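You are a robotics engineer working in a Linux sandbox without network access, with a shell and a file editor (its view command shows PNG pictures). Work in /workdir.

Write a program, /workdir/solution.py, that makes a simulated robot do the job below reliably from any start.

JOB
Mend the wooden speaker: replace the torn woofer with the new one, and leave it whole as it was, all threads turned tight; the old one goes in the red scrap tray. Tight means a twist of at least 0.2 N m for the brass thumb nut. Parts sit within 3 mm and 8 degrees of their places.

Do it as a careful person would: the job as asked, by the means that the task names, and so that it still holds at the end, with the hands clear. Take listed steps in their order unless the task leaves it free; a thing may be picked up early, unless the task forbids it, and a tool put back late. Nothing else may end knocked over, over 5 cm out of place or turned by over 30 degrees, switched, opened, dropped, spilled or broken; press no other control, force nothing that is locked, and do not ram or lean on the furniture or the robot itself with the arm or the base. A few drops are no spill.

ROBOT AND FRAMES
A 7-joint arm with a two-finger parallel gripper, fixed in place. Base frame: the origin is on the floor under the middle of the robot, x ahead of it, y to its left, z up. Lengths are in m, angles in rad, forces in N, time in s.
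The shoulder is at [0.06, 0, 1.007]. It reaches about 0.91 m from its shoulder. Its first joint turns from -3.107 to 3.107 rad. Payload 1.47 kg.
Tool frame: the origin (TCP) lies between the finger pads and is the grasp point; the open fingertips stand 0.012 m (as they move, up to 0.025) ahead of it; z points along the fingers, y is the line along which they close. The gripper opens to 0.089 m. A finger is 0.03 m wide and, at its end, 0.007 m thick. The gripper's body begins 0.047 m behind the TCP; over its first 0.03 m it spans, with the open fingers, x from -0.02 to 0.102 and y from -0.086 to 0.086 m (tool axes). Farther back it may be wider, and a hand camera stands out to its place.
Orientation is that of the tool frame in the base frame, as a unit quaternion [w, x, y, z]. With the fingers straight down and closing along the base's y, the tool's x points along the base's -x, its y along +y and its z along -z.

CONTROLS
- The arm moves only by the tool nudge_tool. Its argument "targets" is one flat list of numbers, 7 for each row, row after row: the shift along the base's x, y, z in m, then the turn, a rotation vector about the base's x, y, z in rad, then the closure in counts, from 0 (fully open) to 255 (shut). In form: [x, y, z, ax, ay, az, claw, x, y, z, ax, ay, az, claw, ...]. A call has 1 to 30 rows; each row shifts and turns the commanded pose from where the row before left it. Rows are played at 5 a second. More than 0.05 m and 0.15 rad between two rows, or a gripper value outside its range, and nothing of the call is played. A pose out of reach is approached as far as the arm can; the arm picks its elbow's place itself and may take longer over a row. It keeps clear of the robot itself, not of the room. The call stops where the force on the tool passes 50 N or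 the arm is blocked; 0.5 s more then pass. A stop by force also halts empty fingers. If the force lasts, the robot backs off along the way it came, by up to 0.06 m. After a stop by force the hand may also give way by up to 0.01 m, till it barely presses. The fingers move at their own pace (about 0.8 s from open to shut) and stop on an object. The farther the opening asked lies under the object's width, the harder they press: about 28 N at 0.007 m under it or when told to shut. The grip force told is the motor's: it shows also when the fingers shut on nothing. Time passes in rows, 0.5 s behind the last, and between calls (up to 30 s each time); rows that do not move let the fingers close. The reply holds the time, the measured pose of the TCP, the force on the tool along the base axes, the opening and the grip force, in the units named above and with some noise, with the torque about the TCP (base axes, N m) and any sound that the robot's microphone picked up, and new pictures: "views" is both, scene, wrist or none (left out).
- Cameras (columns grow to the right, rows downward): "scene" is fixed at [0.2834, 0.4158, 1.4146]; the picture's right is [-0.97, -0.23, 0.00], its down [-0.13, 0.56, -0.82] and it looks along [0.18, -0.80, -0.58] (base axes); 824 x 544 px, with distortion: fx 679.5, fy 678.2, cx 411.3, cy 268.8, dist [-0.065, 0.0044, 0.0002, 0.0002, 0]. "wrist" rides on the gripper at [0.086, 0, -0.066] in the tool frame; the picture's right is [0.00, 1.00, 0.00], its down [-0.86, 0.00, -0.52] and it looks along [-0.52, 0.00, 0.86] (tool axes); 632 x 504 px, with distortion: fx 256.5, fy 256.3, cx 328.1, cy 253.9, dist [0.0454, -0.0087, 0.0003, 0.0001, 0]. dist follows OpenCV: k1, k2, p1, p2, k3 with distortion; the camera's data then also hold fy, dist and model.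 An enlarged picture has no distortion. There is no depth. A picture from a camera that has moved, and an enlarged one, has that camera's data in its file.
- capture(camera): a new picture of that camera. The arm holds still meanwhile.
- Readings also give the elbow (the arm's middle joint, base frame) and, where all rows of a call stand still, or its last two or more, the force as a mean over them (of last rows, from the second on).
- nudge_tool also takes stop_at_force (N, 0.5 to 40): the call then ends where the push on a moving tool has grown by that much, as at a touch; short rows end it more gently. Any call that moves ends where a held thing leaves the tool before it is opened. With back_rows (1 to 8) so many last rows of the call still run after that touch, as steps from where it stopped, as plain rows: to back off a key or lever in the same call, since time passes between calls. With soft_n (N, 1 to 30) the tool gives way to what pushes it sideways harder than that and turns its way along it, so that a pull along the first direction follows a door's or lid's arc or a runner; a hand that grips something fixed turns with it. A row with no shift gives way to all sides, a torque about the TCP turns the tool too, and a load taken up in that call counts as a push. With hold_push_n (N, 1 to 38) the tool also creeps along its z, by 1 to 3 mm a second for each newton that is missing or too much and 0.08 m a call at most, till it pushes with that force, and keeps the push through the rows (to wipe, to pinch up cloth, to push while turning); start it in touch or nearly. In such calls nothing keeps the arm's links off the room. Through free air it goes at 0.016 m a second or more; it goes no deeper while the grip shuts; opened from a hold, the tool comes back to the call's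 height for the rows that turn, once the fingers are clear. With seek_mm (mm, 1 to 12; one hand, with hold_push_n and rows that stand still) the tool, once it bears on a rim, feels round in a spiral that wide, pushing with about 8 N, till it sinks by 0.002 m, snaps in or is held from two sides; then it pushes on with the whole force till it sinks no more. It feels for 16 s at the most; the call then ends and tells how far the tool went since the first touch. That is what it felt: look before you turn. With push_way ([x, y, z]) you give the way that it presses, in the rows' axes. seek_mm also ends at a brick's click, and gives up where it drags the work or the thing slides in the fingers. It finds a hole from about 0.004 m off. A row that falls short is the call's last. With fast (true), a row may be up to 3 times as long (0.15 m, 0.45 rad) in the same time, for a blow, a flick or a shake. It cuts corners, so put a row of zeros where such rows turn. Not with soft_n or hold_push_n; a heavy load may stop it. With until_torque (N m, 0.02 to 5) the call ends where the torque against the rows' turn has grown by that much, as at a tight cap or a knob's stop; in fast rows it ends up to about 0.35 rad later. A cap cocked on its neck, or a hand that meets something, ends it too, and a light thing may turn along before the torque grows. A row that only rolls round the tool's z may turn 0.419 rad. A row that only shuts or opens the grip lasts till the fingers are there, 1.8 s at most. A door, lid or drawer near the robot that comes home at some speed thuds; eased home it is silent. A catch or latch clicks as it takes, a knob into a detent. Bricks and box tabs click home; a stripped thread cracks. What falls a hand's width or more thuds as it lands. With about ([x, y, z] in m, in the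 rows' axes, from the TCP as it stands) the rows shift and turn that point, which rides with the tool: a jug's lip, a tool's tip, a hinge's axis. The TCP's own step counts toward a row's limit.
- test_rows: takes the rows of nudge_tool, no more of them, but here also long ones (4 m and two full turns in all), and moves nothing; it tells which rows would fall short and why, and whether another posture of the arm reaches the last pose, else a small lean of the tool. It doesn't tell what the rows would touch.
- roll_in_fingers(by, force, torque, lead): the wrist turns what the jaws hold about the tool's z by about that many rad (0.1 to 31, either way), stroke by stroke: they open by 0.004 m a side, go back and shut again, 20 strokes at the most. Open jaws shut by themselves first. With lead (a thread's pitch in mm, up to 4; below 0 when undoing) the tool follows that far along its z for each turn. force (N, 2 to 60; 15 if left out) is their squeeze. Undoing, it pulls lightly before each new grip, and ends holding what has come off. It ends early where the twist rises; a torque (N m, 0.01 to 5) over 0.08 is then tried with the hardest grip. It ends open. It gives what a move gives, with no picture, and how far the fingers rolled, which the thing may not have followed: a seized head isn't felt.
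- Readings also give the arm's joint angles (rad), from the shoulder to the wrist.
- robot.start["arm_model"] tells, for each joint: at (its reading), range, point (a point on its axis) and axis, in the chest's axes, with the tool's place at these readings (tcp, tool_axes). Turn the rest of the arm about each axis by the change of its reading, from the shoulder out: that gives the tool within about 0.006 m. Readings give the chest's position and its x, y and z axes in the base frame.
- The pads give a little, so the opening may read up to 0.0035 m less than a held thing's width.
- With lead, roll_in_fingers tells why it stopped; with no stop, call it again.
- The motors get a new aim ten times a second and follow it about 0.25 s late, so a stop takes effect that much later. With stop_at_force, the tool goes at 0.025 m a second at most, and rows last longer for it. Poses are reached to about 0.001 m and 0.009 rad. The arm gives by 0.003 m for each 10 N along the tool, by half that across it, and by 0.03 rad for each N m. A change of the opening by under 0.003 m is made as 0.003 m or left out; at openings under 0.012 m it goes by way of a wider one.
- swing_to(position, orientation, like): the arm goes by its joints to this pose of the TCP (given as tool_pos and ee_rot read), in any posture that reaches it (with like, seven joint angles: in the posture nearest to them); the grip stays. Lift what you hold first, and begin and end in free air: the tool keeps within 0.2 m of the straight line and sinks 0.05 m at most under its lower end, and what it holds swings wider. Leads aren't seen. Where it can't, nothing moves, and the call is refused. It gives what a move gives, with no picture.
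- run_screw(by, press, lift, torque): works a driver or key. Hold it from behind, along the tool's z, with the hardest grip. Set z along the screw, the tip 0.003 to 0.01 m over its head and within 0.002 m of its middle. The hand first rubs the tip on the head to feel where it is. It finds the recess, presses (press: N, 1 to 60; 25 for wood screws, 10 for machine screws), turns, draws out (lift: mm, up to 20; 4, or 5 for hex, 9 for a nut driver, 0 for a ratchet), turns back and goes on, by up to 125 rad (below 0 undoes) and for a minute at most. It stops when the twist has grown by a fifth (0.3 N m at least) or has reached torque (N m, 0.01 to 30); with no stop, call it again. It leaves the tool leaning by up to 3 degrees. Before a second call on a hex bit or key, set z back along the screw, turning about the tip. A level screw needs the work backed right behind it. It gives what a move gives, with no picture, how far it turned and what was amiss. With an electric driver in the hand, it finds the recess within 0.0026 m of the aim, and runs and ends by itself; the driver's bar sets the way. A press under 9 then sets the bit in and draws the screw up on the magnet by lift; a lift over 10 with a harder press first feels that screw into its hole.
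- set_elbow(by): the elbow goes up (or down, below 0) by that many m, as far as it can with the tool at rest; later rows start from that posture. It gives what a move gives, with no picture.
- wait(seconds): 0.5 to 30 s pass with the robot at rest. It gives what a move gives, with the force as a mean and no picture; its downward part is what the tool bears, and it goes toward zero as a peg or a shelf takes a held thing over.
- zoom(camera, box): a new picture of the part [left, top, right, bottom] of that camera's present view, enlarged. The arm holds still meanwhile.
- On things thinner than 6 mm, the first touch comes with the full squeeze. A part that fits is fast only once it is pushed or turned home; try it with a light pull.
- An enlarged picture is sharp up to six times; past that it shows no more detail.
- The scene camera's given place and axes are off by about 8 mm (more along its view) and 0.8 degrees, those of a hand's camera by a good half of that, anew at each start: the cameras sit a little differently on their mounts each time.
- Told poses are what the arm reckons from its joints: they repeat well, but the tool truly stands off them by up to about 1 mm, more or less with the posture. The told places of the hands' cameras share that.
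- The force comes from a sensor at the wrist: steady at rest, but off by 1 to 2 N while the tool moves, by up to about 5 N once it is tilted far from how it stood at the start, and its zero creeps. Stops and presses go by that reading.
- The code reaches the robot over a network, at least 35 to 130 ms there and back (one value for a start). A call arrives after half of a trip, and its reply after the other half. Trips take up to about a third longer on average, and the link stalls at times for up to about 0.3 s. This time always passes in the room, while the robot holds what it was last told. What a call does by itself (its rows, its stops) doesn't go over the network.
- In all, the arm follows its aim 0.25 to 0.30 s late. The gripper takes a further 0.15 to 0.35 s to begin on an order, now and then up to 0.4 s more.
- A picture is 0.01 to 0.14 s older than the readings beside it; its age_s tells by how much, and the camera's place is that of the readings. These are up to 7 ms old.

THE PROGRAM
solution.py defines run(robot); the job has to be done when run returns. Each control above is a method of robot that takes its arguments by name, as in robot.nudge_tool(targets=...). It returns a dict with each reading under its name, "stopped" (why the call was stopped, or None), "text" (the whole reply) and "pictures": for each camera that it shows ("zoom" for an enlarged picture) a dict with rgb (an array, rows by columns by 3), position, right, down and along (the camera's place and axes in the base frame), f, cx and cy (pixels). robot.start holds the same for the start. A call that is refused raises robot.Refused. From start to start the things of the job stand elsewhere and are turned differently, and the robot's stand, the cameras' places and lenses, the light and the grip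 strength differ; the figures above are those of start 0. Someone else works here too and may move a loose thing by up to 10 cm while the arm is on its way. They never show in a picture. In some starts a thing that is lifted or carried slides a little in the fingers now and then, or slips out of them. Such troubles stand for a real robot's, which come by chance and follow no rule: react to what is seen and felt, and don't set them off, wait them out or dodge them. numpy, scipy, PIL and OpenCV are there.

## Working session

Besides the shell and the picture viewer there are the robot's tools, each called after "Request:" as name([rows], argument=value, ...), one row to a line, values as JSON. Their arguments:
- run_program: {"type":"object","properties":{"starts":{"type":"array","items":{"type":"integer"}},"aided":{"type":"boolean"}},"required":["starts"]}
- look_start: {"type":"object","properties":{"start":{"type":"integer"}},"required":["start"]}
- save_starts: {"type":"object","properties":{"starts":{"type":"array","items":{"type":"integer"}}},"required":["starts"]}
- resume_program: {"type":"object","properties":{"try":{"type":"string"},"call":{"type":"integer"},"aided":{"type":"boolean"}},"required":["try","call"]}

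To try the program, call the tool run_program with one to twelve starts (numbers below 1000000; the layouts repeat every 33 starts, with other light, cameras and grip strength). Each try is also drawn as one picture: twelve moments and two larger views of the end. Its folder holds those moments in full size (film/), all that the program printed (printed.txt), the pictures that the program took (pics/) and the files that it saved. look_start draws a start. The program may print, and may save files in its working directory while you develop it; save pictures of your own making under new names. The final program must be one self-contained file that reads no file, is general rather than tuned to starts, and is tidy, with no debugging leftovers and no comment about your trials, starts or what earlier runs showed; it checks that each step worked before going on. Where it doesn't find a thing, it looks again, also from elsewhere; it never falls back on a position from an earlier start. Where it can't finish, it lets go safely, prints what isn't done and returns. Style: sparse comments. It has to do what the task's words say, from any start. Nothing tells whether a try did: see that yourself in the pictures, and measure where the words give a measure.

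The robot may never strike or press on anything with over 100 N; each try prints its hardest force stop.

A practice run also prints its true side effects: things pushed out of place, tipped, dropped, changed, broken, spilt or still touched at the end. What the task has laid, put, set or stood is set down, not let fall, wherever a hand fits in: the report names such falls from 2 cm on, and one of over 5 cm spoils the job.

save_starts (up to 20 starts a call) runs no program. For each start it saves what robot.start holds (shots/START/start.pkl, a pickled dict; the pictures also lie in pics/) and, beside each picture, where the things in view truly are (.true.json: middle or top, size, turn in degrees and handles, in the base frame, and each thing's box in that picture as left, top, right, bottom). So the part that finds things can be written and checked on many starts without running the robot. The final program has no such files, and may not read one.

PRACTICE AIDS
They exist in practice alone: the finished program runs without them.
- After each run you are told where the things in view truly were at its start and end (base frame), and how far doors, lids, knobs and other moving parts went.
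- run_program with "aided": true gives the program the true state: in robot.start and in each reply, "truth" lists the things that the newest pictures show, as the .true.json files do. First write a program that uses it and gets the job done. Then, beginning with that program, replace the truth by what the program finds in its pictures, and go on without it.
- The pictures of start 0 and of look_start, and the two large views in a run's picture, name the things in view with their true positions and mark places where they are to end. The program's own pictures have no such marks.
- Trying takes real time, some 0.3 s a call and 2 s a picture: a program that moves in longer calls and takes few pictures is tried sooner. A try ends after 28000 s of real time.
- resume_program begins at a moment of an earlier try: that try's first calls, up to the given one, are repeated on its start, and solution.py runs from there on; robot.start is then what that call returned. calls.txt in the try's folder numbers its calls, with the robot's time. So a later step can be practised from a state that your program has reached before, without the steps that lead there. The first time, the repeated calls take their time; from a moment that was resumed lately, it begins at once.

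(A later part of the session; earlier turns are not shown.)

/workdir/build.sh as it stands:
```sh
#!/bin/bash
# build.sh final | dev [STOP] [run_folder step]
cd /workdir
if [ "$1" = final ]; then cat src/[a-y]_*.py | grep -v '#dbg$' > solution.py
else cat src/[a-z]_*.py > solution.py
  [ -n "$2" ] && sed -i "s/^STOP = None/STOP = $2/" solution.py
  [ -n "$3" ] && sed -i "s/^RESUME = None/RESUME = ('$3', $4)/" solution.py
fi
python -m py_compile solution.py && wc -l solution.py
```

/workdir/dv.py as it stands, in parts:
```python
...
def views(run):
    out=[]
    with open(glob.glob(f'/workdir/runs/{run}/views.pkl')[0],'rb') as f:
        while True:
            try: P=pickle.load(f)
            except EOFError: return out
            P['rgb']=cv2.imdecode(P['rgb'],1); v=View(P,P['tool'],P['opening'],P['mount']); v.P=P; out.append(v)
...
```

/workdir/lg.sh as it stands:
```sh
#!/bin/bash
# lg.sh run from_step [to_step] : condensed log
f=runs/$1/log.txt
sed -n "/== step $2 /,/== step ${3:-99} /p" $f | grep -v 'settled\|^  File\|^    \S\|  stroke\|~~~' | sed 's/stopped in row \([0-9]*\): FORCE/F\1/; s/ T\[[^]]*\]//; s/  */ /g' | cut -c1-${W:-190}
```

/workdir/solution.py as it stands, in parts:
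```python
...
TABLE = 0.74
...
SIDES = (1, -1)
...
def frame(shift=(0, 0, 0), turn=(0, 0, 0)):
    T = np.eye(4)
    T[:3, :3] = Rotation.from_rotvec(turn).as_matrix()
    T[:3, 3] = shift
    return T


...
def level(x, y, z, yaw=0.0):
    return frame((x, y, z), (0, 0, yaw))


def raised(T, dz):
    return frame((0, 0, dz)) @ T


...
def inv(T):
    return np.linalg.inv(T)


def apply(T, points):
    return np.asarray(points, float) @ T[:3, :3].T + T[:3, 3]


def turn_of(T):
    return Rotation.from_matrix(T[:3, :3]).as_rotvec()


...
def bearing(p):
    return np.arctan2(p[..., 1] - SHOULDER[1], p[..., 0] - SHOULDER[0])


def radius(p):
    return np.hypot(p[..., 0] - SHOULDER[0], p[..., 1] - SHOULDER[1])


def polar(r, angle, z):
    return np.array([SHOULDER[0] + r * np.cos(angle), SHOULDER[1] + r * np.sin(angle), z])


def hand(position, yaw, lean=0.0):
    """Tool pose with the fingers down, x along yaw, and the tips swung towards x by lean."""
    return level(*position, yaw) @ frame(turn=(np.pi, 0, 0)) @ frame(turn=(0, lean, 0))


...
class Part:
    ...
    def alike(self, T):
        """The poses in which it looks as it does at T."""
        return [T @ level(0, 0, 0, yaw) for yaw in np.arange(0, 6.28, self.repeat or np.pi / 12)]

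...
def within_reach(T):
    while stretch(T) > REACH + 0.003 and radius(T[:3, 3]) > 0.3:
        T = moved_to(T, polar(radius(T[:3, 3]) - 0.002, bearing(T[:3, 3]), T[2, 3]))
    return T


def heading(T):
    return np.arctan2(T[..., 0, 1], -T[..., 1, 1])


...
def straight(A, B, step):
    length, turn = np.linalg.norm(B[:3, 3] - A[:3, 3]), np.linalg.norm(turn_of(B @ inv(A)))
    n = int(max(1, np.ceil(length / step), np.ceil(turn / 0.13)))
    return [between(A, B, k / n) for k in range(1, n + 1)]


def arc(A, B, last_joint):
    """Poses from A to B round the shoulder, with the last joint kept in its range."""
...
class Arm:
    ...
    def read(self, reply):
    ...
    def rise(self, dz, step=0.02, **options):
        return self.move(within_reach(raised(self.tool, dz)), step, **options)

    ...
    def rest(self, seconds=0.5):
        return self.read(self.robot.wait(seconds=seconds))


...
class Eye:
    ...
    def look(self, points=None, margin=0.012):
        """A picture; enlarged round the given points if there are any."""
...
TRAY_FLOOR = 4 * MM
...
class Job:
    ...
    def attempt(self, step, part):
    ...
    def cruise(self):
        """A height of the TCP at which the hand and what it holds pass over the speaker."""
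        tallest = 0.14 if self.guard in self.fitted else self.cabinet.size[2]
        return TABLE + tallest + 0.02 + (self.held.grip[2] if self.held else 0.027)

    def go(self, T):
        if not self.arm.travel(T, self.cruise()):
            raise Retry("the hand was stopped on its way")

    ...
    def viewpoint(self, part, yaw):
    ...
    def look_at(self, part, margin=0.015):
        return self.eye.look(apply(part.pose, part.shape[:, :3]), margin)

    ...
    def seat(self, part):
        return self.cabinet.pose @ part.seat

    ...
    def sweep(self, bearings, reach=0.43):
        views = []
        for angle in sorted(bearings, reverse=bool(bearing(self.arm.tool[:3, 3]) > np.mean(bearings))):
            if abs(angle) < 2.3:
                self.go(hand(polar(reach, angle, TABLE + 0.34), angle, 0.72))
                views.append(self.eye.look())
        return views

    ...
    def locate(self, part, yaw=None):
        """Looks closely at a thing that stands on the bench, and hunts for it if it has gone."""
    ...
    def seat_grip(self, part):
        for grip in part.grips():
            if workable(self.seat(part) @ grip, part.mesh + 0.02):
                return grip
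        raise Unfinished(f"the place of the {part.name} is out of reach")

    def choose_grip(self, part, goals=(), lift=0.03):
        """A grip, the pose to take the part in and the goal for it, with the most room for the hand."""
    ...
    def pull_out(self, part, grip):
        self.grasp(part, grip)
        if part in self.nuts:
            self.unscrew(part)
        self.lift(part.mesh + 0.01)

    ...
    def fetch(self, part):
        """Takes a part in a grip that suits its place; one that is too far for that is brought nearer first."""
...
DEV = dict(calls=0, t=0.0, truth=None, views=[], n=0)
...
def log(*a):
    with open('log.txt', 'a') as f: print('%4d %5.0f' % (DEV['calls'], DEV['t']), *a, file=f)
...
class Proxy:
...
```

Request:
run_program(starts=[8,24,18,2], aided=true)

```text
start 8: the program ran to its end; ended at 1110 s after 519 calls; force stops 0; side effects: none; picture: runs/020_start8/film.png
truly, at the start (base frame, m): speaker cabinet middle [0.674, 0.044, 0.796], turned -42.0 degrees; woofer middle [0.918, 0.083, 0.774], turned 162.0 degrees; clamp ring middle [0.647, 0.067, 0.832], turned -42.0 degrees; brass thumb nut middle [0.602, 0.016, 0.845], turned -42.0 degrees; brass thumb nut middle [0.693, 0.119, 0.845], turned -42.0 degrees; red terminal cap middle [0.694, 0.002, 0.836], turned -42.0 degrees; black terminal cap middle [0.718, 0.029, 0.836], turned -42.0 degrees; wire guard middle [0.674, 0.044, 0.852], turned -42.0 degrees; torn woofer middle [0.66, 0.056, 0.806], turned -42.0 degrees; scrap tray top [0.64, 0.364, 0.744], turned -45.0 degrees; blue channel board middle [0.38, 0.61, 0.756], turned -45.0 degrees; green channel board middle [0.334, 0.656, 0.756], turned -45.0 degrees; red scrap tray middle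 [0.64, 0.364, 0.755], turned -45.0 degrees; needle meter middle [0.449, 0.69, 0.751], turned -45.0 degrees
truly, at the end (base frame, m): speaker cabinet middle [0.674, 0.044, 0.796], turned -42.0 degrees; woofer middle [0.659, 0.057, 0.806], turned -41.0 degrees; clamp ring middle [0.647, 0.068, 0.832], turned -42.0 degrees; brass thumb nut middle [0.601, 0.016, 0.845], turned 66.0 degrees; brass thumb nut middle [0.693, 0.119, 0.845], turned -93.0 degrees; red terminal cap middle [0.693, 0.003, 0.836], turned -53.0 degrees; black terminal cap middle [0.717, 0.029, 0.836], turned 91.0 degrees; wire guard middle [0.674, 0.044, 0.852], turned -42.0 degrees; torn woofer middle [0.64, 0.364, 0.778], turned -45.0 degrees; scrap tray top [0.64, 0.364, 0.744], turned -45.0 degrees; red scrap tray middle [0.64, 0.364, 0.755], turned -45.0 degrees
done

start 24: the program ran to its end; ended at 991 s after 484 calls; force stops 0; side effects: none; picture: runs/020_start24/film.png
truly, at the start (base frame, m): speaker cabinet middle [0.54, 0.088, 0.796], turned -92.0 degrees; woofer middle [0.681, -0.181, 0.774], turned -171.0 degrees; clamp ring middle [0.542, 0.124, 0.832], turned -92.0 degrees; brass thumb nut middle [0.473, 0.127, 0.845], turned -92.0 degrees; brass thumb nut middle [0.611, 0.122, 0.845], turned -92.0 degrees; red terminal cap middle [0.521, 0.047, 0.836], turned -92.0 degrees; black terminal cap middle [0.557, 0.045, 0.836], turned -92.0 degrees; wire guard middle [0.54, 0.088, 0.852], turned -92.0 degrees; torn woofer middle [0.541, 0.108, 0.806], turned -92.0 degrees; scrap tray top [0.732, 0.046, 0.744], turned 94.0 degrees
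truly, at the end (base frame, m): speaker cabinet middle [0.54, 0.088, 0.796], turned -92.0 degrees; woofer middle [0.541, 0.107, 0.806], turned -93.0 degrees; clamp ring middle [0.542, 0.124, 0.832], turned -92.0 degrees; brass thumb nut middle [0.472, 0.126, 0.845], turned 145.0 degrees; brass thumb nut middle [0.61, 0.121, 0.845], turned -31.0 degrees; red terminal cap middle [0.521, 0.047, 0.836], turned -92.0 degrees; black terminal cap middle [0.556, 0.045, 0.836], turned -87.0 degrees; wire guard middle [0.54, 0.088, 0.852], turned -92.0 degrees; torn woofer middle [0.73, 0.045, 0.778], turned -86.0 degrees; scrap tray top [0.732, 0.046, 0.744], turned 94.0 degrees; red scrap tray middle [0.732, 0.046, 0.755], turned 94.0 degrees
done

start 18: the program ran to its end; ended at 1067 s after 531 calls; force stops 0; side effects: none; picture: runs/020_start18/film.png
truly, at the start (base frame, m): speaker cabinet middle [0.729, -0.025, 0.796], turned -18.0 degrees; woofer middle [0.894, 0.101, 0.774], turned -42.0 degrees; clamp ring middle [0.695, -0.014, 0.832], turned -18.0 degrees; brass thumb nut middle [0.673, -0.079, 0.845], turned -18.0 degrees; brass thumb nut middle [0.716, 0.052, 0.845], turned -18.0 degrees; red terminal cap middle [0.763, -0.055, 0.836], turned -18.0 degrees; black terminal cap middle [0.774, -0.021, 0.836], turned -18.0 degrees; wire guard middle [0.729, -0.025, 0.852], turned -18.0 degrees; torn woofer middle [0.71, -0.019, 0.806], turned -18.0 degrees; scrap tray top [0.605, 0.329, 0.744], turned -45.0 degrees; red scrap tray middle [0.605, 0.329, 0.755], turned -45.0 degrees
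truly, at the end (base frame, m): speaker cabinet middle [0.729, -0.025, 0.796], turned -18.0 degrees; woofer middle [0.71, -0.019, 0.806], turned -18.0 degrees; clamp ring middle [0.695, -0.013, 0.832], turned -18.0 degrees; brass thumb nut middle [0.673, -0.08, 0.845], turned -40.0 degrees; brass thumb nut middle [0.716, 0.052, 0.845], turned -29.0 degrees; red terminal cap middle [0.763, -0.055, 0.836], turned -42.0 degrees; black terminal cap middle [0.774, -0.021, 0.836], turned -19.0 degrees; wire guard middle [0.729, -0.025, 0.852], turned -18.0 degrees; torn woofer middle [0.605, 0.329, 0.778], turned -45.0 degrees; body sleeve middle [1.032, -0.141, 0.775], turned -45.0 degrees
done

start 2: the program ran to its end; ended at 467 s after 243 calls; force stops 0; side effects: none; picture: runs/020_start2/film.png
truly, at the start (base frame, m): speaker cabinet middle [0.663, 0.144, 0.796], turned -45.0 degrees; woofer middle [0.843, 0.012, 0.774], turned 23.0 degrees; clamp ring middle [0.637, 0.169, 0.832], turned -45.0 degrees; brass thumb nut middle [0.588, 0.12, 0.845], turned -45.0 degrees; brass thumb nut middle [0.685, 0.218, 0.845], turned -45.0 degrees; red terminal cap middle [0.68, 0.101, 0.836], turned -45.0 degrees; black terminal cap middle [0.705, 0.127, 0.836], turned -45.0 degrees; wire guard middle [0.663, 0.144, 0.852], turned -45.0 degrees; torn woofer middle [0.649, 0.157, 0.806], turned -45.0 degrees
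truly, at the end (base frame, m): speaker cabinet middle [0.662, 0.144, 0.796], turned -45.0 degrees; woofer middle [0.843, 0.012, 0.774], turned 23.0 degrees; clamp ring middle [0.637, 0.169, 0.832], turned -45.0 degrees; brass thumb nut middle [0.892, -0.094, 0.753], turned -11.0 degrees; brass thumb nut middle [0.51, 0.081, 0.747], turned -49.0 degrees; red terminal cap middle [0.715, -0.099, 0.749], turned -130.0 degrees; black terminal cap middle [0.671, -0.15, 0.749], turned -50.0 degrees; wire guard middle [0.376, 0.225, 0.768], turned -40.0 degrees; torn woofer middle [0.648, 0.158, 0.806], turned -45.0 degrees; scrap tray top [0.498, 0.364, 0.744], turned -45.0 degrees; red scrap tray middle [0.498, 0.364, 0.755], turned -45.0 degrees; blue channel board middle [0.238, 0.61, 0.756], turned -45.0 degrees
the hand was stopped on its way; trying again
FAILED Unfinished('the thumb nut was not found')
```

```bash
cd /workdir && ./lg.sh 020_start2 4 | head -50; echo; grep -h '!\|RETRY' runs/020_start{8,24,18}/log.txt | cut -c1-60,150-260
```

```text
 84 165 == step 4 take_off thumb nut
 87 170 locate cabinet (0.6627 0.1432 0.7402 y-44.6 t0.0) 0.7 [0.29 0.05 0.23 mm | 0.0 0.0 -0.0 deg] true-est [ 0.3 0.78 -0.73] yaw -0.4 tilt 0
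 87 170 cabinet [0.29 0.02 0.07 mm | -0.0 -0.0 0.0 deg]
 90 173 last look thumb nut [0.17 0.18 -0.01 mm | -0.0 -0.0 0.0 deg] 0.7 true-est [-0.46 0.18 0.01] yaw -0.4 tilt 0
 95 180 grasp thumb nut [-0.35 -0.05 0.40 mm | -0.2 0.1 -0.3 deg] 0.0 w0.0259 F[ 0.4 0.7 -0.2] j7 1.10 
 124 261 pull False [0.07 -0.10 -7.60 mm | 0.1 -0.1 0.2 deg] w0.0259 F[-0.2 0.3 -0.8] j7 -0.84 
 125 263 lift w0.0259 F[-0.2 0.3 -0.9] j7 -0.84 
 129 274 hold thumb nut [-0.08 -0.04 -0.41 mm | 0.0 -0.4 0.0 deg] 0.77 0.31 true-est [ 0.29 0.86 -0.39] yaw 1.9 tilt 0
 131 279 lower 3.5 [0.19 0.29 0.6 ] w0.0259 F[-0.5 0.2 0.1] j7 1.08 F6
 133 282 == step 5 take_off thumb nut
 136 286 locate cabinet (0.6627 0.1436 0.7403 y-44.6 t0.0) 0.71 [0.05 0.34 0.30 mm | 0.0 0.0 -0.0 deg] true-est [-0.73 0.41 -0.8 ] yaw -0.4 tilt 0
 136 286 cabinet [0.05 0.34 0.13 mm | -0.0 -0.0 -0.0 deg]
 140 290 last look thumb nut [-0.33 -0.14 -0.01 mm | 0.0 -0.0 0.0 deg] 0.64 true-est [-0.06 0.39 0.01] yaw -0.4 tilt 0
 146 297 grasp thumb nut [-0.43 -0.02 -0.10 mm | -0.0 -0.1 -0.0 deg] 0.0 w0.0259 F[-1.5 -0.8 0.1] j7 1.02 
 176 379 pull False [-0.21 -0.11 -7.10 mm | 0.0 -0.0 0.2 deg] w0.0259 F[-0.4 0.2 -1. ] j7 0.21 
 177 381 lift w0.0259 F[-0.1 0.3 -0.8] j7 0.21 
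 179 385 ! nudge_tool stopped in row 8: the held thing left the tool; the commanded pose is now the measured one heard: thud
 179 385 RETRY the hand was stopped on its way w0.0000 F[-0.1 0.1 -0.4] j7 0.73 heard: thud | stopped in row 8: the held thing left the tool; the commanded pose is now the measured one
 184 392 locate cabinet (0.6624 0.1436 0.7403 y-44.6 t0.0) 0.76 [-0.18 0.17 0.33 mm | -0.0 -0.0 -0.1 deg] true-est [-0.45 0.36 -0.83] yaw -0.4 tilt 0
 184 392 cabinet [-0.09 0.13 0.25 mm | -0.0 -0.0 -0.1 deg]
 187 396 locate thumb nut (0.5096 0.0275 0.7401 y-0.0 t0.0) 0.05 [24.50 -3.92 0.14 mm | 0.0 0.0 36.1 deg] true-est [ 0.37 53.52 -0.14] yaw -49.0 tilt 0
 190 399 hunt thumb nut (0.5170 0.2010 0.7401 y-0.0 t0.0) 0.24 true-est [ -6.97 -120.03 -0.1 ] yaw -49.0 tilt 0
 193 402 hunt thumb nut (0.3725 0.2370 0.7406 y-0.0 t0.0) 0.64 true-est [ 137.47 -155.96 -0.61] yaw -49.0 tilt 0
 196 406 locate thumb nut (0.3680 0.2144 0.7399 y0.0 t0.0) 0.2 [-4.48 -22.55 -0.13 mm | 0.0 -0.0 0.0 deg] true-est [ 141.95 -133.41 0.13] yaw -49.0 tilt 0
 200 412 hunt thumb nut (0.3925 0.2443 0.7399 y0.0 t0.0) 0.29 true-est [ 117.5 -163.27 0.1 ] yaw -49.0 tilt 0
 203 416 hunt thumb nut (0.3691 0.2450 0.7406 y-0.0 t0.0) 0.63 true-est [ 140.87 -164.03 -0.57] yaw -49.0 tilt 0
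 206 420 locate thumb nut (0.3798 0.2427 0.7396 y0.0 t0.0) 0.2 [10.69 -2.38 -0.38 mm | 0.0 -0.0 0.0 deg] true-est [ 130.18 -161.65 0.38] yaw -49.0 tilt 0
 209 424 hunt thumb nut (0.3697 0.2437 0.7405 y-0.0 t0.0) 0.61 true-est [ 140.31 -162.65 -0.55] yaw -49.0 tilt 0
 212 428 locate thumb nut (0.3787 0.2439 0.7403 y-0.0 t0.0) 0.21 [9.05 0.25 0.30 mm | -0.0 0.0 0.0 deg] true-est [ 131.26 -162.91 -0.3 ] yaw -49.0 tilt 0
 215 431 hunt thumb nut (0.3801 0.2243 0.7407 y-0.0 t0.0) 0.63 true-est [ 129.9 -143.26 -0.72] yaw -49.0 tilt 0
 218 435 locate thumb nut (0.3680 0.2205 0.7399 y0.0 t0.0) 0.17 [-12.06 -3.76 -0.10 mm | 0.0 0.0 0.0 deg] true-est [ 141.96 -139.5 0.1 ] yaw -49.0 tilt 0
 221 439 hunt thumb nut (0.3941 0.2117 0.7405 y-0.0 t0.0) 0.63 true-est [ 115.9 -130.74 -0.52] yaw -49.0 tilt 0
 224 443 locate thumb nut (0.3907 0.2342 0.7397 y0.0 t0.0) 0.14 [-3.37 22.43 -0.31 mm | 0.0 -0.0 0.0 deg] true-est [ 119.26 -153.17 0.31] yaw -49.0 tilt 0
 227 447 hunt thumb nut (0.4835 0.1664 0.7399 y0.0 t0.0) 0.25 true-est [ 26.46 -85.38 0.06] yaw -49.0 tilt 0
 230 450 hunt thumb nut (0.3762 0.2294 0.7406 y-0.0 t0.0) 0.61 true-est [ 133.75 -148.39 -0.6 ] yaw -49.0 tilt 0
 233 454 locate thumb nut (0.3687 0.2194 0.7402 y-0.0 t0.0) 0.19 [-7.52 -9.94 0.21 mm | 0.0 0.0 0.0 deg] true-est [ 141.27 -138.45 -0.21] yaw -49.0 tilt 0
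 236 458 hunt thumb nut (0.3787 0.2262 0.7407 y-0.0 t0.0) 0.64 true-est [ 131.25 -145.2 -0.66] yaw -49.0 tilt 0
 239 461 locate thumb nut (0.3789 0.2459 0.7400 y-0.0 t0.0) 0.16 [0.14 19.73 -0.00 mm | 0.0 0.0 0.0 deg] true-est [ 131.11 -164.93 0. ] yaw -49.0 tilt 0
 242 465 hunt thumb nut (0.3949 0.2108 0.7406 y-0.0 t0.0) 0.62 true-est [ 115.07 -129.82 -0.64] yaw -49.0 tilt 0
 242 465 Traceback (most recent call last):
<run_path>.Unfinished: the thumb nut was not found


  38    77    ! nudge_tool  heard: pop
  55   110    ! nudge_tool  heard: pop
  75   142    ! nudge_tool  heard: pop
 396   832    ! roll_in_fingers the twist at the wrist rose 
 411   872    ! roll_in_fingers the twist at the wrist rose 
 428   970    ! roll_in_fingers the twist at the wrist rose 
 466  1025    ! nudge_tool stopped in row 12: the force on ts far along as the tool got heard: snap
 491  1066    ! nudge_tool stopped in row 12: the force on ts far along as the tool got heard: snap
 515  1105    ! nudge_tool stopped in row 16: the force on ts far along as the tool got heard: snap
  43    82    ! nudge_tool  heard: pop
  60   113    ! nudge_tool  heard: pop
  77   145    ! nudge_tool  heard: pop
 380   796    ! roll_in_fingers the twist at the wrist rose 
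 389   833    ! roll_in_fingers the twist at the wrist rose 
 398   867    ! roll_in_fingers the twist at the wrist rose 
 423   906    ! nudge_tool stopped in row 10: the force on ts far along as the tool got heard: snap
 450   945    ! nudge_tool stopped in row 10: the force on ts far along as the tool got heard: snap
 480   987    ! nudge_tool stopped in row 12: the force on ts far along as the tool got heard: snap
  37    79    ! nudge_tool  heard: pop
  56   112    ! nudge_tool  heard: pop
  73   150    ! nudge_tool  heard: pop
 433   872    ! roll_in_fingers the twist at the wrist rose 
 442   909    ! roll_in_fingers the twist at the wrist rose 
 454   934    ! roll_in_fingers the twist at the wrist rose 
 479   979    ! nudge_tool stopped in row 14: the force on ts far along as the tool got heard: snap
 504  1026    ! nudge_tool stopped in row 13: the force on ts far along as the tool got heard: snap
 527  1063    ! nudge_tool stopped in row 17: the force on ts far along as the tool got heard: snap
```

View /workdir/runs/020_start2/film.png

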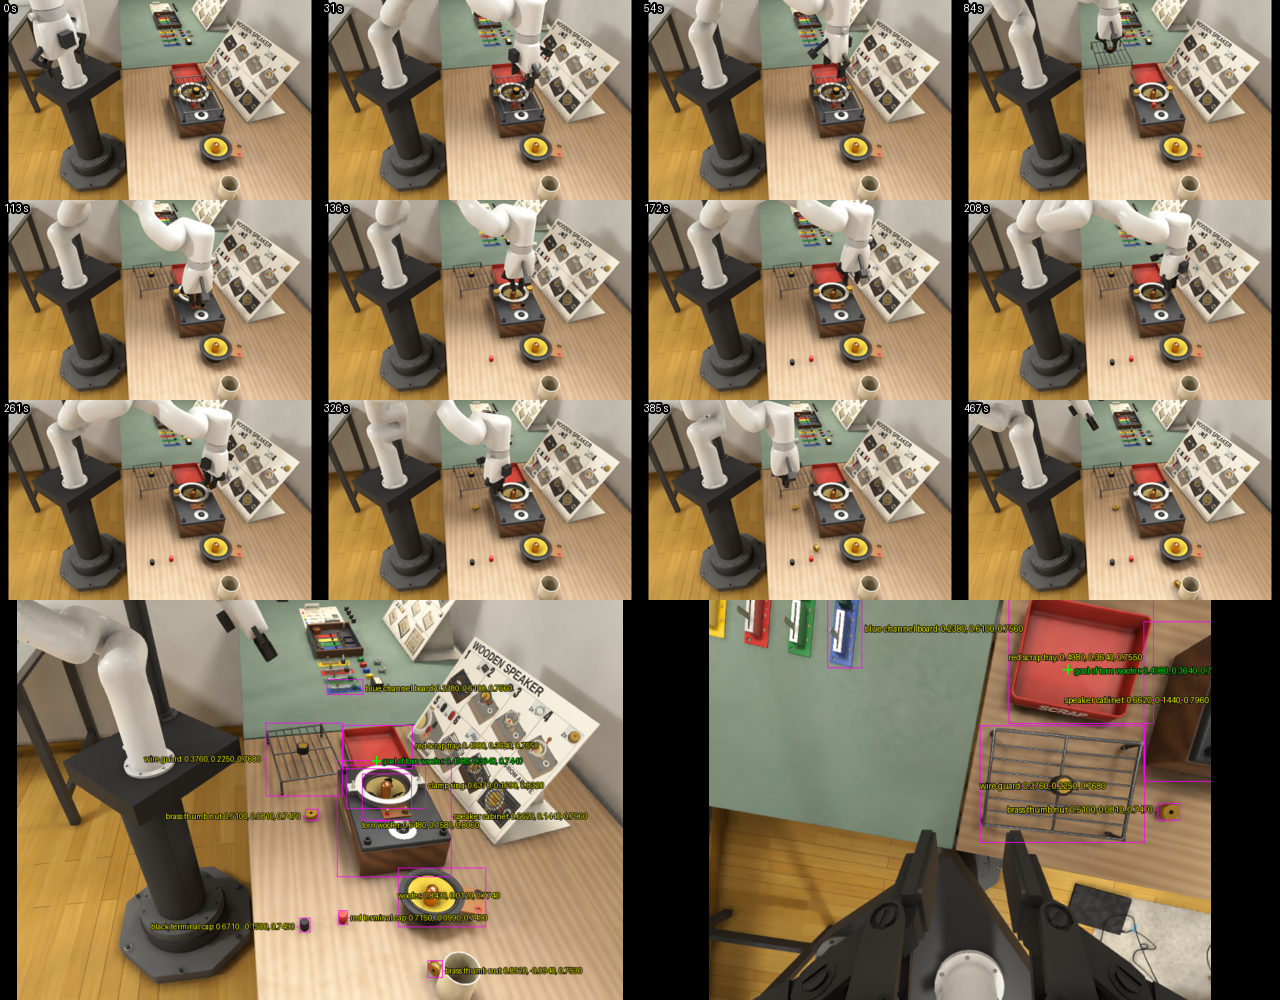

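```bash
cd /workdir; python - <<'EOF'
from dv import *
V=views('020_start2')
print(V[-1].P['truth'][:3])
v=V[-1]
im=cv2.imread(sorted(glob.glob('runs/020_start2/film/*'))[-1]); print(sorted(glob.glob('runs/020_start2/film/*')),im.shape)
EOF
```

```text
[{'name': 'speaker cabinet', 'centre': [0.662, 0.144, 0.796], 'size': [0.24, 0.17, 0.113], 'yaw': -45.0, 'tilt': 0, 'foot_top_z': [0.74, 0.853]}, {'name': 'woofer', 'centre': [0.843, 0.012, 0.774], 'size': [0.145, 0.112, 0.069], 'yaw': 23.0, 'tilt': 0, 'foot_top_z': [0.74, 0.809], 'handles': [[0.828, 0.005, 0.795]]}, {'name': 'clamp ring', 'centre': [0.637, 0.169, 0.832], 'size': [0.127, 0.16, 0.012], 'yaw': -45.0, 'tilt': 0, 'foot_top_z': [0.826, 0.838]}]
['runs/020_start2/film/00_0s.png', 'runs/020_start2/film/01_31s.png', 'runs/020_start2/film/02_54s.png', 'runs/020_start2/film/03_84s.png', 'runs/020_start2/film/04_113s.png', 'runs/020_start2/film/05_136s.png', 'runs/020_start2/film/06_172s.png', 'runs/020_start2/film/07_208s.png', 'runs/020_start2/film/08_261s.png', 'runs/020_start2/film/09_326s.png', 'runs/020_start2/film/10_385s.png', 'runs/020_start2/film/11_467s.png'] (400, 640, 3)
```

```bash
cd /workdir && cat > x_drop.py <<'EOF'

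KEY = {'new woofer': 'woofer', 'red cap': 'red terminal cap', 'black cap': 'black terminal cap', 'thumb nut': 'brass thumb nut'}
def drop(job, part, goal, rng):
    arm = job.arm
    T = raised(goal, 0.04) @ inv(job.hold)
    up, over = (within_reach(raised(P, max(0, job.cruise() - P[2, 3]))) for P in (arm.tool, T))
    rows, last = [], arm.tool
    for pose in [up, up, *arc(up, over, arm.joints[6]), over]:
        for P in straight(last, pose, 0.045):
            rows.append([*(P[:3, 3] - last[:3, 3]), *turn_of(P @ inv(last))]); last = P
    for P in straight(last, T, 0.02):
        rows.append([*(P[:3, 3] - last[:3, 3]), *turn_of(P @ inv(last))]); last = P
    rows = rows[:29]
    k = int(rng.integers(0, max(1, len(rows) - 4)))
    rows = rows[:k + 4]
    t = [float(v) for i, r in enumerate(rows) for v in (*r, 255 if i < k else 100)]
    arm.claw = 100; arm.read(arm.robot.nudge_tool(targets=t)); job.held = None
    at = arm.tool[:3, 3].copy()
    arm.rest(4)
    job.go(hand(polar(0.43, bearing(at), TABLE + 0.34), bearing(at), 0.72))
    job.eye.look(); L = list(DEV['truth']); L += arm.robot.capture(camera='scene')['truth']
    L = [x for x in L if x['name'] == KEY.get(part.name, part.name) and 'centre' in x]
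    L = [x for x in L if not any(np.linalg.norm(np.array(x['centre']) - c) < 0.004 for c in job.known)]
    if not L: log('DROP', part.name, k, at, 'not seen'); return
    x = L[0]; c = np.array(x['centre']); job.known.append(c)
    log('DROP', part.name, k, len(rows), 'at', at * 100, 'dist %.2f' % np.linalg.norm((c - at)[:2]), 'cab', apply(inv(job.cabinet.pose), c) * 1000, 'tilt', x['tilt'], 'r %.2f' % radius(c))
    if c[2] < 0.7: return
    part.pose = level(*c[:2], c[2] - part.size[2] / 2)
    calls = []
    for side in SIDES:
        job.go(within_reach(raised(job.viewpoint(part, None), 0.04) @ frame((0, side * 0.05, 0)))); arm.rest()
        job.eye.look(); job.look_at(part, 0.03); calls += [DEV['calls'] - 1, DEV['calls']]
    with open('drops.pkl', 'ab') as f: pickle.dump(dict(name=part.name, at=at, truth=x, calls=calls), f)

def run(robot):
    robot = Proxy(robot); job = Job(robot); DEV['job'] = job
    rng = np.random.default_rng(int(abs(robot.start['pictures']['wrist']['rgb'].astype(int).sum())))
    job.attempt(job.survey, job.cabinet); job.attempt(job.take_off, job.guard)
    job.known = [apply(job.seat(n), (0, 0, .007)) for n in job.nuts]
    tallest = job.cruise
    for part in [*job.caps, *job.nuts, job.ring, job.torn, job.woofer, job.guard]:
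        try:
            if part in job.fitted:
                job.locate(job.cabinet, heading(part.pose @ job.seat_grip(part)))
                if part is job.torn:
                    grip, _, goal = job.choose_grip(part, [T @ level(-0.0165, 0, TRAY_FLOOR) for T in job.tray.alike(job.tray.pose)], 0.04)
                else: grip = job.seat_grip(part); goal = part.spot
                job.pull_out(part, grip)
            else:
                job.fetch(part); goal = raised(job.seat(part), max(0, part.mesh - 0.03))
            drop(job, part, goal, rng)
            if part is job.nuts[1] or part is job.guard:
                log('SWEEP'); job.sweep(bearing(job.cabinet.pose[:3, 3]) + np.array([-1, -0.5, 0, 0.5, 1]))
        except Exception as e:
            log('SKIP', part.name, repr(e)); job.arm.grip(0.05); job.held = None; job.arm.rise(0.05)
    print('done')
EOF
./build.sh dev None && cat x_drop.py >> solution.py && python -m py_compile solution.py
```

```text
1494 solution.py
```

Request:
run_program(starts=[3,4,5,6,7,9,11,22], aided=true)

```text
start 3: the program ran to its end; ended at 626 s after 343 calls; force stops 0; side effects: sp torn was dropped, not set down; picture: runs/021_start3/film.png
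truly, at the start (base frame, m): speaker cabinet middle [0.589, 0.055, 0.796], turned -41.0 degrees; woofer middle [0.839, 0.168, 0.774], turned 29.0 degrees; clamp ring middle [0.562, 0.079, 0.832], turned -41.0 degrees; brass thumb nut middle [0.517, 0.027, 0.845], turned -41.0 degrees; brass thumb nut middle [0.607, 0.131, 0.845], turned -41.0 degrees; red terminal cap middle [0.609, 0.014, 0.836], turned -41.0 degrees; black terminal cap middle [0.633, 0.041, 0.836], turned -41.0 degrees; wire guard middle [0.589, 0.055, 0.852], turned -41.0 degrees; torn woofer middle [0.574, 0.068, 0.806], turned -41.0 degrees; scrap tray top [0.64, 0.294, 0.744], turned -45.0 degrees; blue channel board middle [0.38, 0.54, 0.756], turned -45.0 degrees; red scrap tray middle [0.64, 0.294, 0.755], turned -45.0 degrees
truly, at the end (base frame, m): speaker cabinet middle [0.589, 0.055, 0.796], turned -41.0 degrees; woofer middle [0.574, 0.134, 0.856], turned -28.0 degrees; clamp ring middle [0.683, 0.277, 0.814], turned -40.0 degrees; brass thumb nut middle [0.5, 0.063, 0.829], turned -35.0 degrees; brass thumb nut middle [0.45, 0.185, 0.747], turned 50.0 degrees; red terminal cap middle [0.637, -0.062, 0.831], turned 4.0 degrees; black terminal cap middle [0.667, -0.141, 0.748], turned -69.0 degrees; wire guard middle [0.411, 0.296, 0.768], turned 21.0 degrees; torn woofer middle [0.675, 0.26, 0.787], turned -47.0 degrees
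done

start 4: the program ran to its end; ended at 569 s after 322 calls; force stops 0; side effects: sp torn was dropped, not set down; picture: runs/021_start4/film.png
truly, at the start (base frame, m): speaker cabinet middle [0.442, 0.134, 0.796], turned -45.0 degrees; woofer middle [0.696, 0.072, 0.774], turned 120.0 degrees; clamp ring middle [0.417, 0.16, 0.832], turned -45.0 degrees; brass thumb nut middle [0.368, 0.111, 0.845], turned -45.0 degrees; brass thumb nut middle [0.466, 0.208, 0.845], turned -45.0 degrees; red terminal cap middle [0.459, 0.091, 0.836], turned -45.0 degrees; black terminal cap middle [0.485, 0.117, 0.836], turned -45.0 degrees; wire guard middle [0.442, 0.134, 0.852], turned -45.0 degrees; torn woofer middle [0.429, 0.148, 0.806], turned -45.0 degrees; scrap tray top [0.499, 0.364, 0.744], turned -45.0 degrees
truly, at the end (base frame, m): speaker cabinet middle [0.442, 0.134, 0.796], turned -45.0 degrees; woofer middle [0.529, 0.146, 0.856], turned 26.0 degrees; clamp ring middle [0.452, 0.401, 0.779], turned -52.0 degrees; brass thumb nut middle [0.294, 0.258, 0.747], turned 74.0 degrees; brass thumb nut middle [0.544, 0.222, 0.747], turned -22.0 degrees; red terminal cap middle [0.544, -0.016, 0.749], turned -51.0 degrees; black terminal cap middle [0.661, 0.237, 0.748], turned -37.0 degrees; wire guard middle [0.338, 0.374, 0.788], turned 12.0 degrees; torn woofer middle [0.536, 0.381, 0.782], turned -52.0 degrees; scrap tray top [0.504, 0.365, 0.744], turned -47.0 degrees
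done

start 5: the program ran to its end; ended at 587 s after 324 calls; force stops 0; side effects: sp torn was dropped, not set down; picture: runs/021_start5/film.png
truly, at the start (base frame, m): speaker cabinet middle [0.573, 0.089, 0.796], turned -39.0 degrees; woofer middle [0.875, 0.101, 0.774], turned -156.0 degrees; clamp ring middle [0.545, 0.112, 0.832], turned -39.0 degrees; brass thumb nut middle [0.502, 0.058, 0.845], turned -39.0 degrees; brass thumb nut middle [0.588, 0.166, 0.845], turned -39.0 degrees; red terminal cap middle [0.594, 0.049, 0.836], turned -39.0 degrees; black terminal cap middle [0.617, 0.077, 0.836], turned -39.0 degrees; wire guard middle [0.573, 0.089, 0.852], turned -39.0 degrees; torn woofer middle [0.558, 0.101, 0.806], turned -39.0 degrees; scrap tray top [0.64, 0.294, 0.744], turned -45.0 degrees
truly, at the end (base frame, m): speaker cabinet middle [0.572, 0.089, 0.796], turned -39.0 degrees; woofer middle [0.557, 0.135, 0.87], turned -38.0 degrees; clamp ring middle [0.179, 0.457, 0.746], turned 43.0 degrees; brass thumb nut middle [0.396, 0.155, 0.747], turned 72.0 degrees; red terminal cap middle [0.529, 0.37, 0.749], turned -8.0 degrees; black terminal cap middle [0.601, 0.335, 0.753], turned -13.0 degrees; wire guard middle [0.386, 0.411, 0.768], turned 39.0 degrees; torn woofer middle [0.557, 0.101, 0.806], turned -38.0 degrees; scrap tray top [0.64, 0.294, 0.744], turned -45.0 degrees; blue channel board middle [0.38, 0.54, 0.756], turned -45.0 degrees; green channel board middle [0.334, 0.585, 0.756], turned -45.0 degrees; red scrap tray middle [0.64, 0.294, 0.755], turned -45.0 degrees; needle meter middle [0.449, 0.619, 0.751], turned -45.0 degrees; yellow fader cap middle [0.399, 0.655, 0.746], turned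 -45.0 degrees
done

start 6: the program ran to its end; ended at 615 s after 346 calls; force stops 0; side effects: sp cap red on the floor; sp torn was dropped, not set down; picture: runs/021_start6/film.png
truly, at the start (base frame, m): speaker cabinet middle [0.536, 0.113, 0.796], turned -56.0 degrees; woofer middle [0.787, -0.051, 0.774], turned 107.0 degrees; clamp ring middle [0.516, 0.143, 0.832], turned -56.0 degrees; brass thumb nut middle [0.459, 0.104, 0.845], turned -56.0 degrees; brass thumb nut middle [0.573, 0.181, 0.845], turned -56.0 degrees; red terminal cap middle [0.545, 0.068, 0.836], turned -56.0 degrees; black terminal cap middle [0.574, 0.088, 0.836], turned -56.0 degrees; wire guard middle [0.536, 0.113, 0.852], turned -56.0 degrees; torn woofer middle [0.525, 0.129, 0.806], turned -56.0 degrees; scrap tray top [0.675, 0.274, 0.744], turned -60.0 degrees
truly, at the end (base frame, m): speaker cabinet middle [0.536, 0.113, 0.796], turned -56.0 degrees; woofer middle [0.53, 0.131, 0.815], turned -43.0 degrees; clamp ring middle [0.404, 0.318, 0.746], turned -49.0 degrees; brass thumb nut middle [0.364, 0.116, 0.753], turned -42.0 degrees; red terminal cap middle [0.765, 0.268, 0.009], turned -60.0 degrees; black terminal cap middle [0.694, 0.065, 0.749], turned -63.0 degrees; wire guard middle [0.233, 0.431, 0.768], turned 40.0 degrees; torn woofer middle [0.678, 0.304, 0.778], turned -34.0 degrees; scrap tray top [0.667, 0.283, 0.744], turned -61.0 degrees
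done

start 7: the program ran to its end; ended at 570 s after 323 calls; force stops 0; side effects: none; picture: runs/021_start7/film.png
truly, at the start (base frame, m): speaker cabinet middle [0.606, 0.048, 0.796], turned -44.0 degrees; woofer middle [0.831, 0.188, 0.774], turned 43.0 degrees; clamp ring middle [0.581, 0.073, 0.832], turned -44.0 degrees; brass thumb nut middle [0.532, 0.024, 0.845], turned -44.0 degrees; brass thumb nut middle [0.629, 0.122, 0.845], turned -44.0 degrees; red terminal cap middle [0.624, 0.006, 0.836], turned -44.0 degrees; black terminal cap middle [0.649, 0.031, 0.836], turned -44.0 degrees; wire guard middle [0.606, 0.048, 0.852], turned -44.0 degrees; torn woofer middle [0.592, 0.061, 0.806], turned -44.0 degrees; scrap tray top [0.64, 0.293, 0.744], turned -45.0 degrees
truly, at the end (base frame, m): speaker cabinet middle [0.606, 0.048, 0.796], turned -44.0 degrees; woofer middle [0.446, 0.414, 0.818], turned -6.0 degrees; clamp ring middle [0.561, 0.128, 0.839], turned -47.0 degrees; brass thumb nut middle [0.415, 0.116, 0.747], turned 103.0 degrees; brass thumb nut middle [0.561, 0.152, 0.829], turned 50.0 degrees; red terminal cap middle [0.624, 0.006, 0.837], turned -44.0 degrees; black terminal cap middle [0.69, -0.144, 0.748], turned -56.0 degrees; wire guard middle [0.391, 0.36, 0.768], turned -10.0 degrees; torn woofer middle [0.592, 0.061, 0.806], turned -44.0 degrees; scrap tray top [0.64, 0.293, 0.744], turned -45.0 degrees; blue channel board middle [0.38, 0.54, 0.756], turned -45.0 degrees; green channel board middle [0.334, 0.585, 0.756], turned -45.0 degrees; red scrap tray middle [0.64, 0.293, 0.755], turned -45.0 degrees; needle meter middle [0.449, 0.619, 0.751], turned -45.0 degrees; yellow fader cap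 middle [0.399, 0.655, 0.746], turned -45.0 degrees
done

start 9: the program ran to its end; ended at 569 s after 319 calls; force stops 0; side effects: sp cap red on the floor; sp torn was dropped, not set down; picture: runs/021_start9/film.png
truly, at the start (base frame, m): speaker cabinet middle [0.617, 0.042, 0.796], turned -44.0 degrees; woofer middle [0.861, 0.12, 0.774], turned 58.0 degrees; clamp ring middle [0.591, 0.068, 0.832], turned -44.0 degrees; brass thumb nut middle [0.543, 0.018, 0.845], turned -44.0 degrees; brass thumb nut middle [0.639, 0.117, 0.845], turned -44.0 degrees; red terminal cap middle [0.634, 0.0, 0.836], turned -44.0 degrees; black terminal cap middle [0.659, 0.026, 0.836], turned -44.0 degrees; wire guard middle [0.617, 0.042, 0.852], turned -44.0 degrees; torn woofer middle [0.603, 0.056, 0.806], turned -44.0 degrees; scrap tray top [0.64, 0.294, 0.744], turned -45.0 degrees; blue channel board middle [0.38, 0.54, 0.756], turned -45.0 degrees; green channel board middle [0.334, 0.585, 0.756], turned -45.0 degrees; needle meter middle [0.449, 0.619, 0.751], turned -45.0 degrees
truly, at the end (base frame, m): speaker cabinet middle [0.617, 0.043, 0.796], turned -44.0 degrees; woofer middle [0.339, 0.41, 0.818], turned 20.0 degrees; clamp ring middle [0.523, 0.497, 0.746], turned -44.0 degrees; brass thumb nut middle [0.42, 0.086, 0.747], turned -85.0 degrees; brass thumb nut middle [0.723, 0.16, 0.747], turned -9.0 degrees; red terminal cap middle [0.181, 0.145, 0.008], turned -108.0 degrees; black terminal cap middle [0.599, 0.145, 0.83], turned -10.0 degrees; wire guard middle [0.336, 0.326, 0.768], turned 40.0 degrees; torn woofer middle [0.604, 0.057, 0.806], turned -45.0 degrees; scrap tray top [0.64, 0.294, 0.744], turned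 -45.0 degrees; blue channel board middle [0.38, 0.54, 0.756], turned -45.0 degrees; green channel board middle [0.334, 0.585, 0.756], turned -45.0 degrees; red scrap tray middle [0.64, 0.294, 0.755], turned -45.0 degrees; needle meter middle [0.449, 0.619, 0.751], turned -45.0 degrees; yellow fader cap middle [0.399, 0.655, 0.746], turned -45.0 degrees
done

start 11: the program ran to its end; ended at 515 s after 299 calls; force stops 0; side effects: none; picture: runs/021_start11/film.png
truly, at the start (base frame, m): speaker cabinet middle [0.607, 0.118, 0.796], turned -50.0 degrees; woofer middle [0.792, 0.292, 0.774], turned 172.0 degrees; clamp ring middle [0.584, 0.146, 0.832], turned -50.0 degrees; brass thumb nut middle [0.532, 0.101, 0.845], turned -50.0 degrees; brass thumb nut middle [0.637, 0.19, 0.845], turned -50.0 degrees; red terminal cap middle [0.621, 0.075, 0.836], turned -50.0 degrees; black terminal cap middle [0.648, 0.098, 0.836], turned -50.0 degrees; wire guard middle [0.607, 0.118, 0.852], turned -50.0 degrees; torn woofer middle [0.595, 0.133, 0.806], turned -50.0 degrees; scrap tray top [0.569, 0.435, 0.744], turned -45.0 degrees
truly, at the end (base frame, m): speaker cabinet middle [0.6, 0.121, 0.796], turned -49.0 degrees; woofer middle [0.423, 0.328, 0.774], turned -82.0 degrees; clamp ring middle [0.576, 0.149, 0.841], turned -50.0 degrees; brass thumb nut middle [0.428, 0.539, 0.747], turned -55.0 degrees; brass thumb nut middle [0.629, 0.194, 0.845], turned -49.0 degrees; red terminal cap middle [0.594, 0.163, 0.821], turned -44.0 degrees; black terminal cap middle [0.608, 0.193, 0.85], turned -35.0 degrees; wire guard middle [0.535, 0.259, 0.837], turned -22.0 degrees; torn woofer middle [0.587, 0.136, 0.806], turned -49.0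 degrees; scrap tray top [0.571, 0.436, 0.744], turned -45.0 degrees
done

start 22: the program ran to its end; ended at 584 s after 341 calls; force stops 0; side effects: none; picture: runs/021_start22/film.png
truly, at the start (base frame, m): speaker cabinet middle [0.381, 0.365, 0.796], turned 5.0 degrees; woofer middle [0.664, 0.513, 0.774], turned -114.0 degrees; clamp ring middle [0.345, 0.361, 0.832], turned 5.0 degrees; brass thumb nut middle [0.352, 0.293, 0.845], turned 5.0 degrees; brass thumb nut middle [0.339, 0.43, 0.845], turned 5.0 degrees; red terminal cap middle [0.425, 0.351, 0.836], turned 5.0 degrees; black terminal cap middle [0.421, 0.387, 0.836], turned 5.0 degrees; wire guard middle [0.381, 0.365, 0.852], turned 5.0 degrees; torn woofer middle [0.362, 0.363, 0.806], turned 5.0 degrees; scrap tray top [0.195, 0.56, 0.744], turned 0.0 degrees
truly, at the end (base frame, m): speaker cabinet middle [0.381, 0.365, 0.796], turned 5.0 degrees; woofer middle [0.558, 0.445, 0.794], turned -133.0 degrees; clamp ring middle [0.324, 0.408, 0.882], turned -1.0 degrees; brass thumb nut middle [0.241, 0.296, 0.747], turned 14.0 degrees; brass thumb nut middle [0.163, 0.463, 0.747], turned -34.0 degrees; red terminal cap middle [0.398, 0.377, 0.885], turned -22.0 degrees; black terminal cap middle [0.395, 0.422, 0.885], turned -36.0 degrees; wire guard middle [-0.028, 0.368, 0.768], turned 90.0 degrees; torn woofer middle [0.331, 0.395, 0.856], turned 2.0 degrees; scrap tray top [0.195, 0.56, 0.744], turned 0.0 degrees
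done
```

```bash
cd /workdir; for s in 3 4 5 6 7 9 11 22; do grep -h 'DROP\|SKIP' runs/021_start$s/log.txt | cut -c12- | sed "s/^/$s /; s/DROP //; s/at \[[^]]*\]//; s/  */ /g; s/\.[0-9]*\([] ]\) *\(-\?[0-9]*\)\.[0-9]* *\(-\?[0-9]*\)\.[0-9]* *\]/ \2 \3]/"; done | sort -k2,3 -s | cut -c1-110
```

```text
11 SKIP thumb nut Retry('the fingers met something over the thumb nut')
22 SKIP thumb nut Retry('the hand was stopped on its way')
7 SKIP torn woofer Retry('the hand was stopped on its way')
11 SKIP torn woofer Retry('the fingers met something over the torn woofer')
5 SKIP wire guard Retry('the wire guard is not where it was')
7 SKIP wire guard Retry('the hand was stopped on its way')
9 SKIP wire guard Retry('the wire guard is not where it was')
3 black cap 8 12 dist 0.02 cab [188 -94 8] tilt 90 r 0.62
4 black cap 5 9 dist 0.08 cab [ 81 227 8] tilt 90 r 0.65
5 black cap 8 12 dist 0.07 cab [-130 210 13] tilt 0 r 0.64
6 black cap 4 8 dist 0.05 cab [128 104 9] tilt 0 r 0.64
7 black cap 5 9 dist 0.05 cab [194 -78 8] tilt 90 r 0.65
9 black cap 7 11 dist 0.05 cab [-83 60 90] tilt 90 r 0.56
11 black cap 3 7 dist 0.07 cab [-53 51 107] tilt 0 r 0.58
22 black cap 1 5 dist 0.10 cab [41 17 97] tilt 0 r 0.53
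3 clamp ring 1 5 dist 0.16 cab [-42 -0 117] tilt 26 r 0.50
4 clamp ring 7 11 dist 0.09 cab [-173 168 36] tilt 0 r 0.53
5 clamp ring 14 18 dist 0.04 cab [-536 43 6] tilt 0 r 0.47
6 clamp ring 8 12 dist 0.04 cab [-243 6 6] tilt 0 r 0.47
7 clamp ring 2 6 dist 0.15 cab [-87 24 100] tilt 13 r 0.52
9 clamp ring 16 20 dist 0.05 cab [-384 259 6] tilt 0 r 0.68
11 clamp ring 8 12 dist 0.06 cab [-43 -4 101] tilt 10 r 0.54
22 clamp ring 2 6 dist 0.11 cab [-24 8 116] tilt 22 r 0.47
3 new woofer 14 18 dist 0.06 cab [-63 48 116] tilt 0 r 0.53
4 new woofer 18 22 dist 0.04 cab [ 52 70 116] tilt 0 r 0.49
5 new woofer 17 21 dist 0.02 cab [-40 26 130] tilt 46 r 0.52
6 new woofer 16 20 dist 0.02 cab [-18 5 75] tilt 7 r 0.49
7 new woofer 15 19 dist 0.07 cab [-369 150 78] tilt 1 r 0.57
9 new woofer 6 10 dist 0.07 cab [-450 67 78] tilt 1 r 0.49
11 new woofer 15 19 dist 0.11 cab [-271 -1 34] tilt 0 r 0.49
22 new woofer 3 7 dist 0.08 cab [183 62 54] tilt 63 r 0.67
3 red cap 3 7 dist 0.10 cab [113 -55 91] tilt 180 r 0.58
4 red cap 5 9 dist 0.01 cab [177 -33 9] tilt 0 r 0.48
5 red cap 10 14 dist 0.05 cab [-208 192 9] tilt 0 r 0.60
6 red cap 6 10 dist 0.34 cab [ -0 277 -731] tilt 0 r 0.75
7 red cap 0 4 dist 0.07 cab [ 42 -17 97] tilt 0 r 0.56
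9 red cap 2 6 dist 0.59 cab [-382 -231 -732] tilt 90 r 0.19
11 red cap 5 9 dist 0.13 cab [-36 22 81] tilt 129 r 0.56
22 red cap 0 4 dist 0.05 cab [ 42 -19 97] tilt 0 r 0.51
3 thumb nut 8 12 dist 0.00 cab [-190 4 7] tilt 0 r 0.43
3 thumb nut 5 9 dist 0.02 cab [-78 -59 93] tilt 47 r 0.44
4 thumb nut 6 10 dist 0.02 cab [ 9 134 7] tilt 0 r 0.53
4 thumb nut 12 16 dist 0.00 cab [-192 -17 7] tilt 0 r 0.35
5 thumb nut 5 9 dist 0.04 cab [-86 53 92] tilt 41 r 0.51
5 thumb nut 19 23 dist 0.04 cab [-179 -58 7] tilt 0 r 0.37
6 thumb nut 5 9 dist 0.04 cab [ 13 114 7] tilt 0 r 0.60
6 thumb nut 12 16 dist 0.06 cab [ -99 -140 13] tilt 90 r 0.33
7 thumb nut 3 7 dist 0.10 cab [-104 42 89] tilt 0 r 0.52
7 thumb nut 22 26 dist 0.00 cab [-184 -85 7] tilt 0 r 0.37
9 thumb nut 20 24 dist 0.00 cab [ -6 158 7] tilt 0 r 0.68
9 thumb nut 2 6 dist 0.10 cab [-170 -106 7] tilt 0 r 0.37
11 thumb nut 15 19 dist 0.01 cab [-436 135 7] tilt 0 r 0.65
22 thumb nut 7 11 dist 0.11 cab [-207 118 7] tilt 180 r 0.47
22 thumb nut 7 11 dist 0.03 cab [-146 -55 7] tilt 0 r 0.35
3 torn woofer 6 10 dist 0.07 cab [-72 209 47] tilt 62 r 0.67
4 torn woofer 8 12 dist 0.05 cab [-110 240 42] tilt 21 r 0.61
5 torn woofer 1 5 dist 0.11 cab [-19 -0 66] tilt 0 r 0.51
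6 torn woofer 7 11 dist 0.02 cab [-78 225 38] tilt 0 r 0.69
9 torn woofer 1 5 dist 0.11 cab [-19 1 66] tilt 0 r 0.55
22 torn woofer 2 6 dist 0.09 cab [-46 34 116] tilt 0 r 0.48
3 wire guard 5 9 dist 0.07 cab [-293 60 28] tilt 0 r 0.46
4 wire guard 7 11 dist 0.11 cab [-243 95 48] tilt 11 r 0.47
6 wire guard 0 4 dist 0.00 cab [-433 -72 28] tilt 0 r 0.46
11 wire guard 13 17 dist 0.11 cab [-146 41 97] tilt 7 r 0.54
22 wire guard 3 7 dist 0.09 cab [-406 43 28] tilt 0 r 0.38
```

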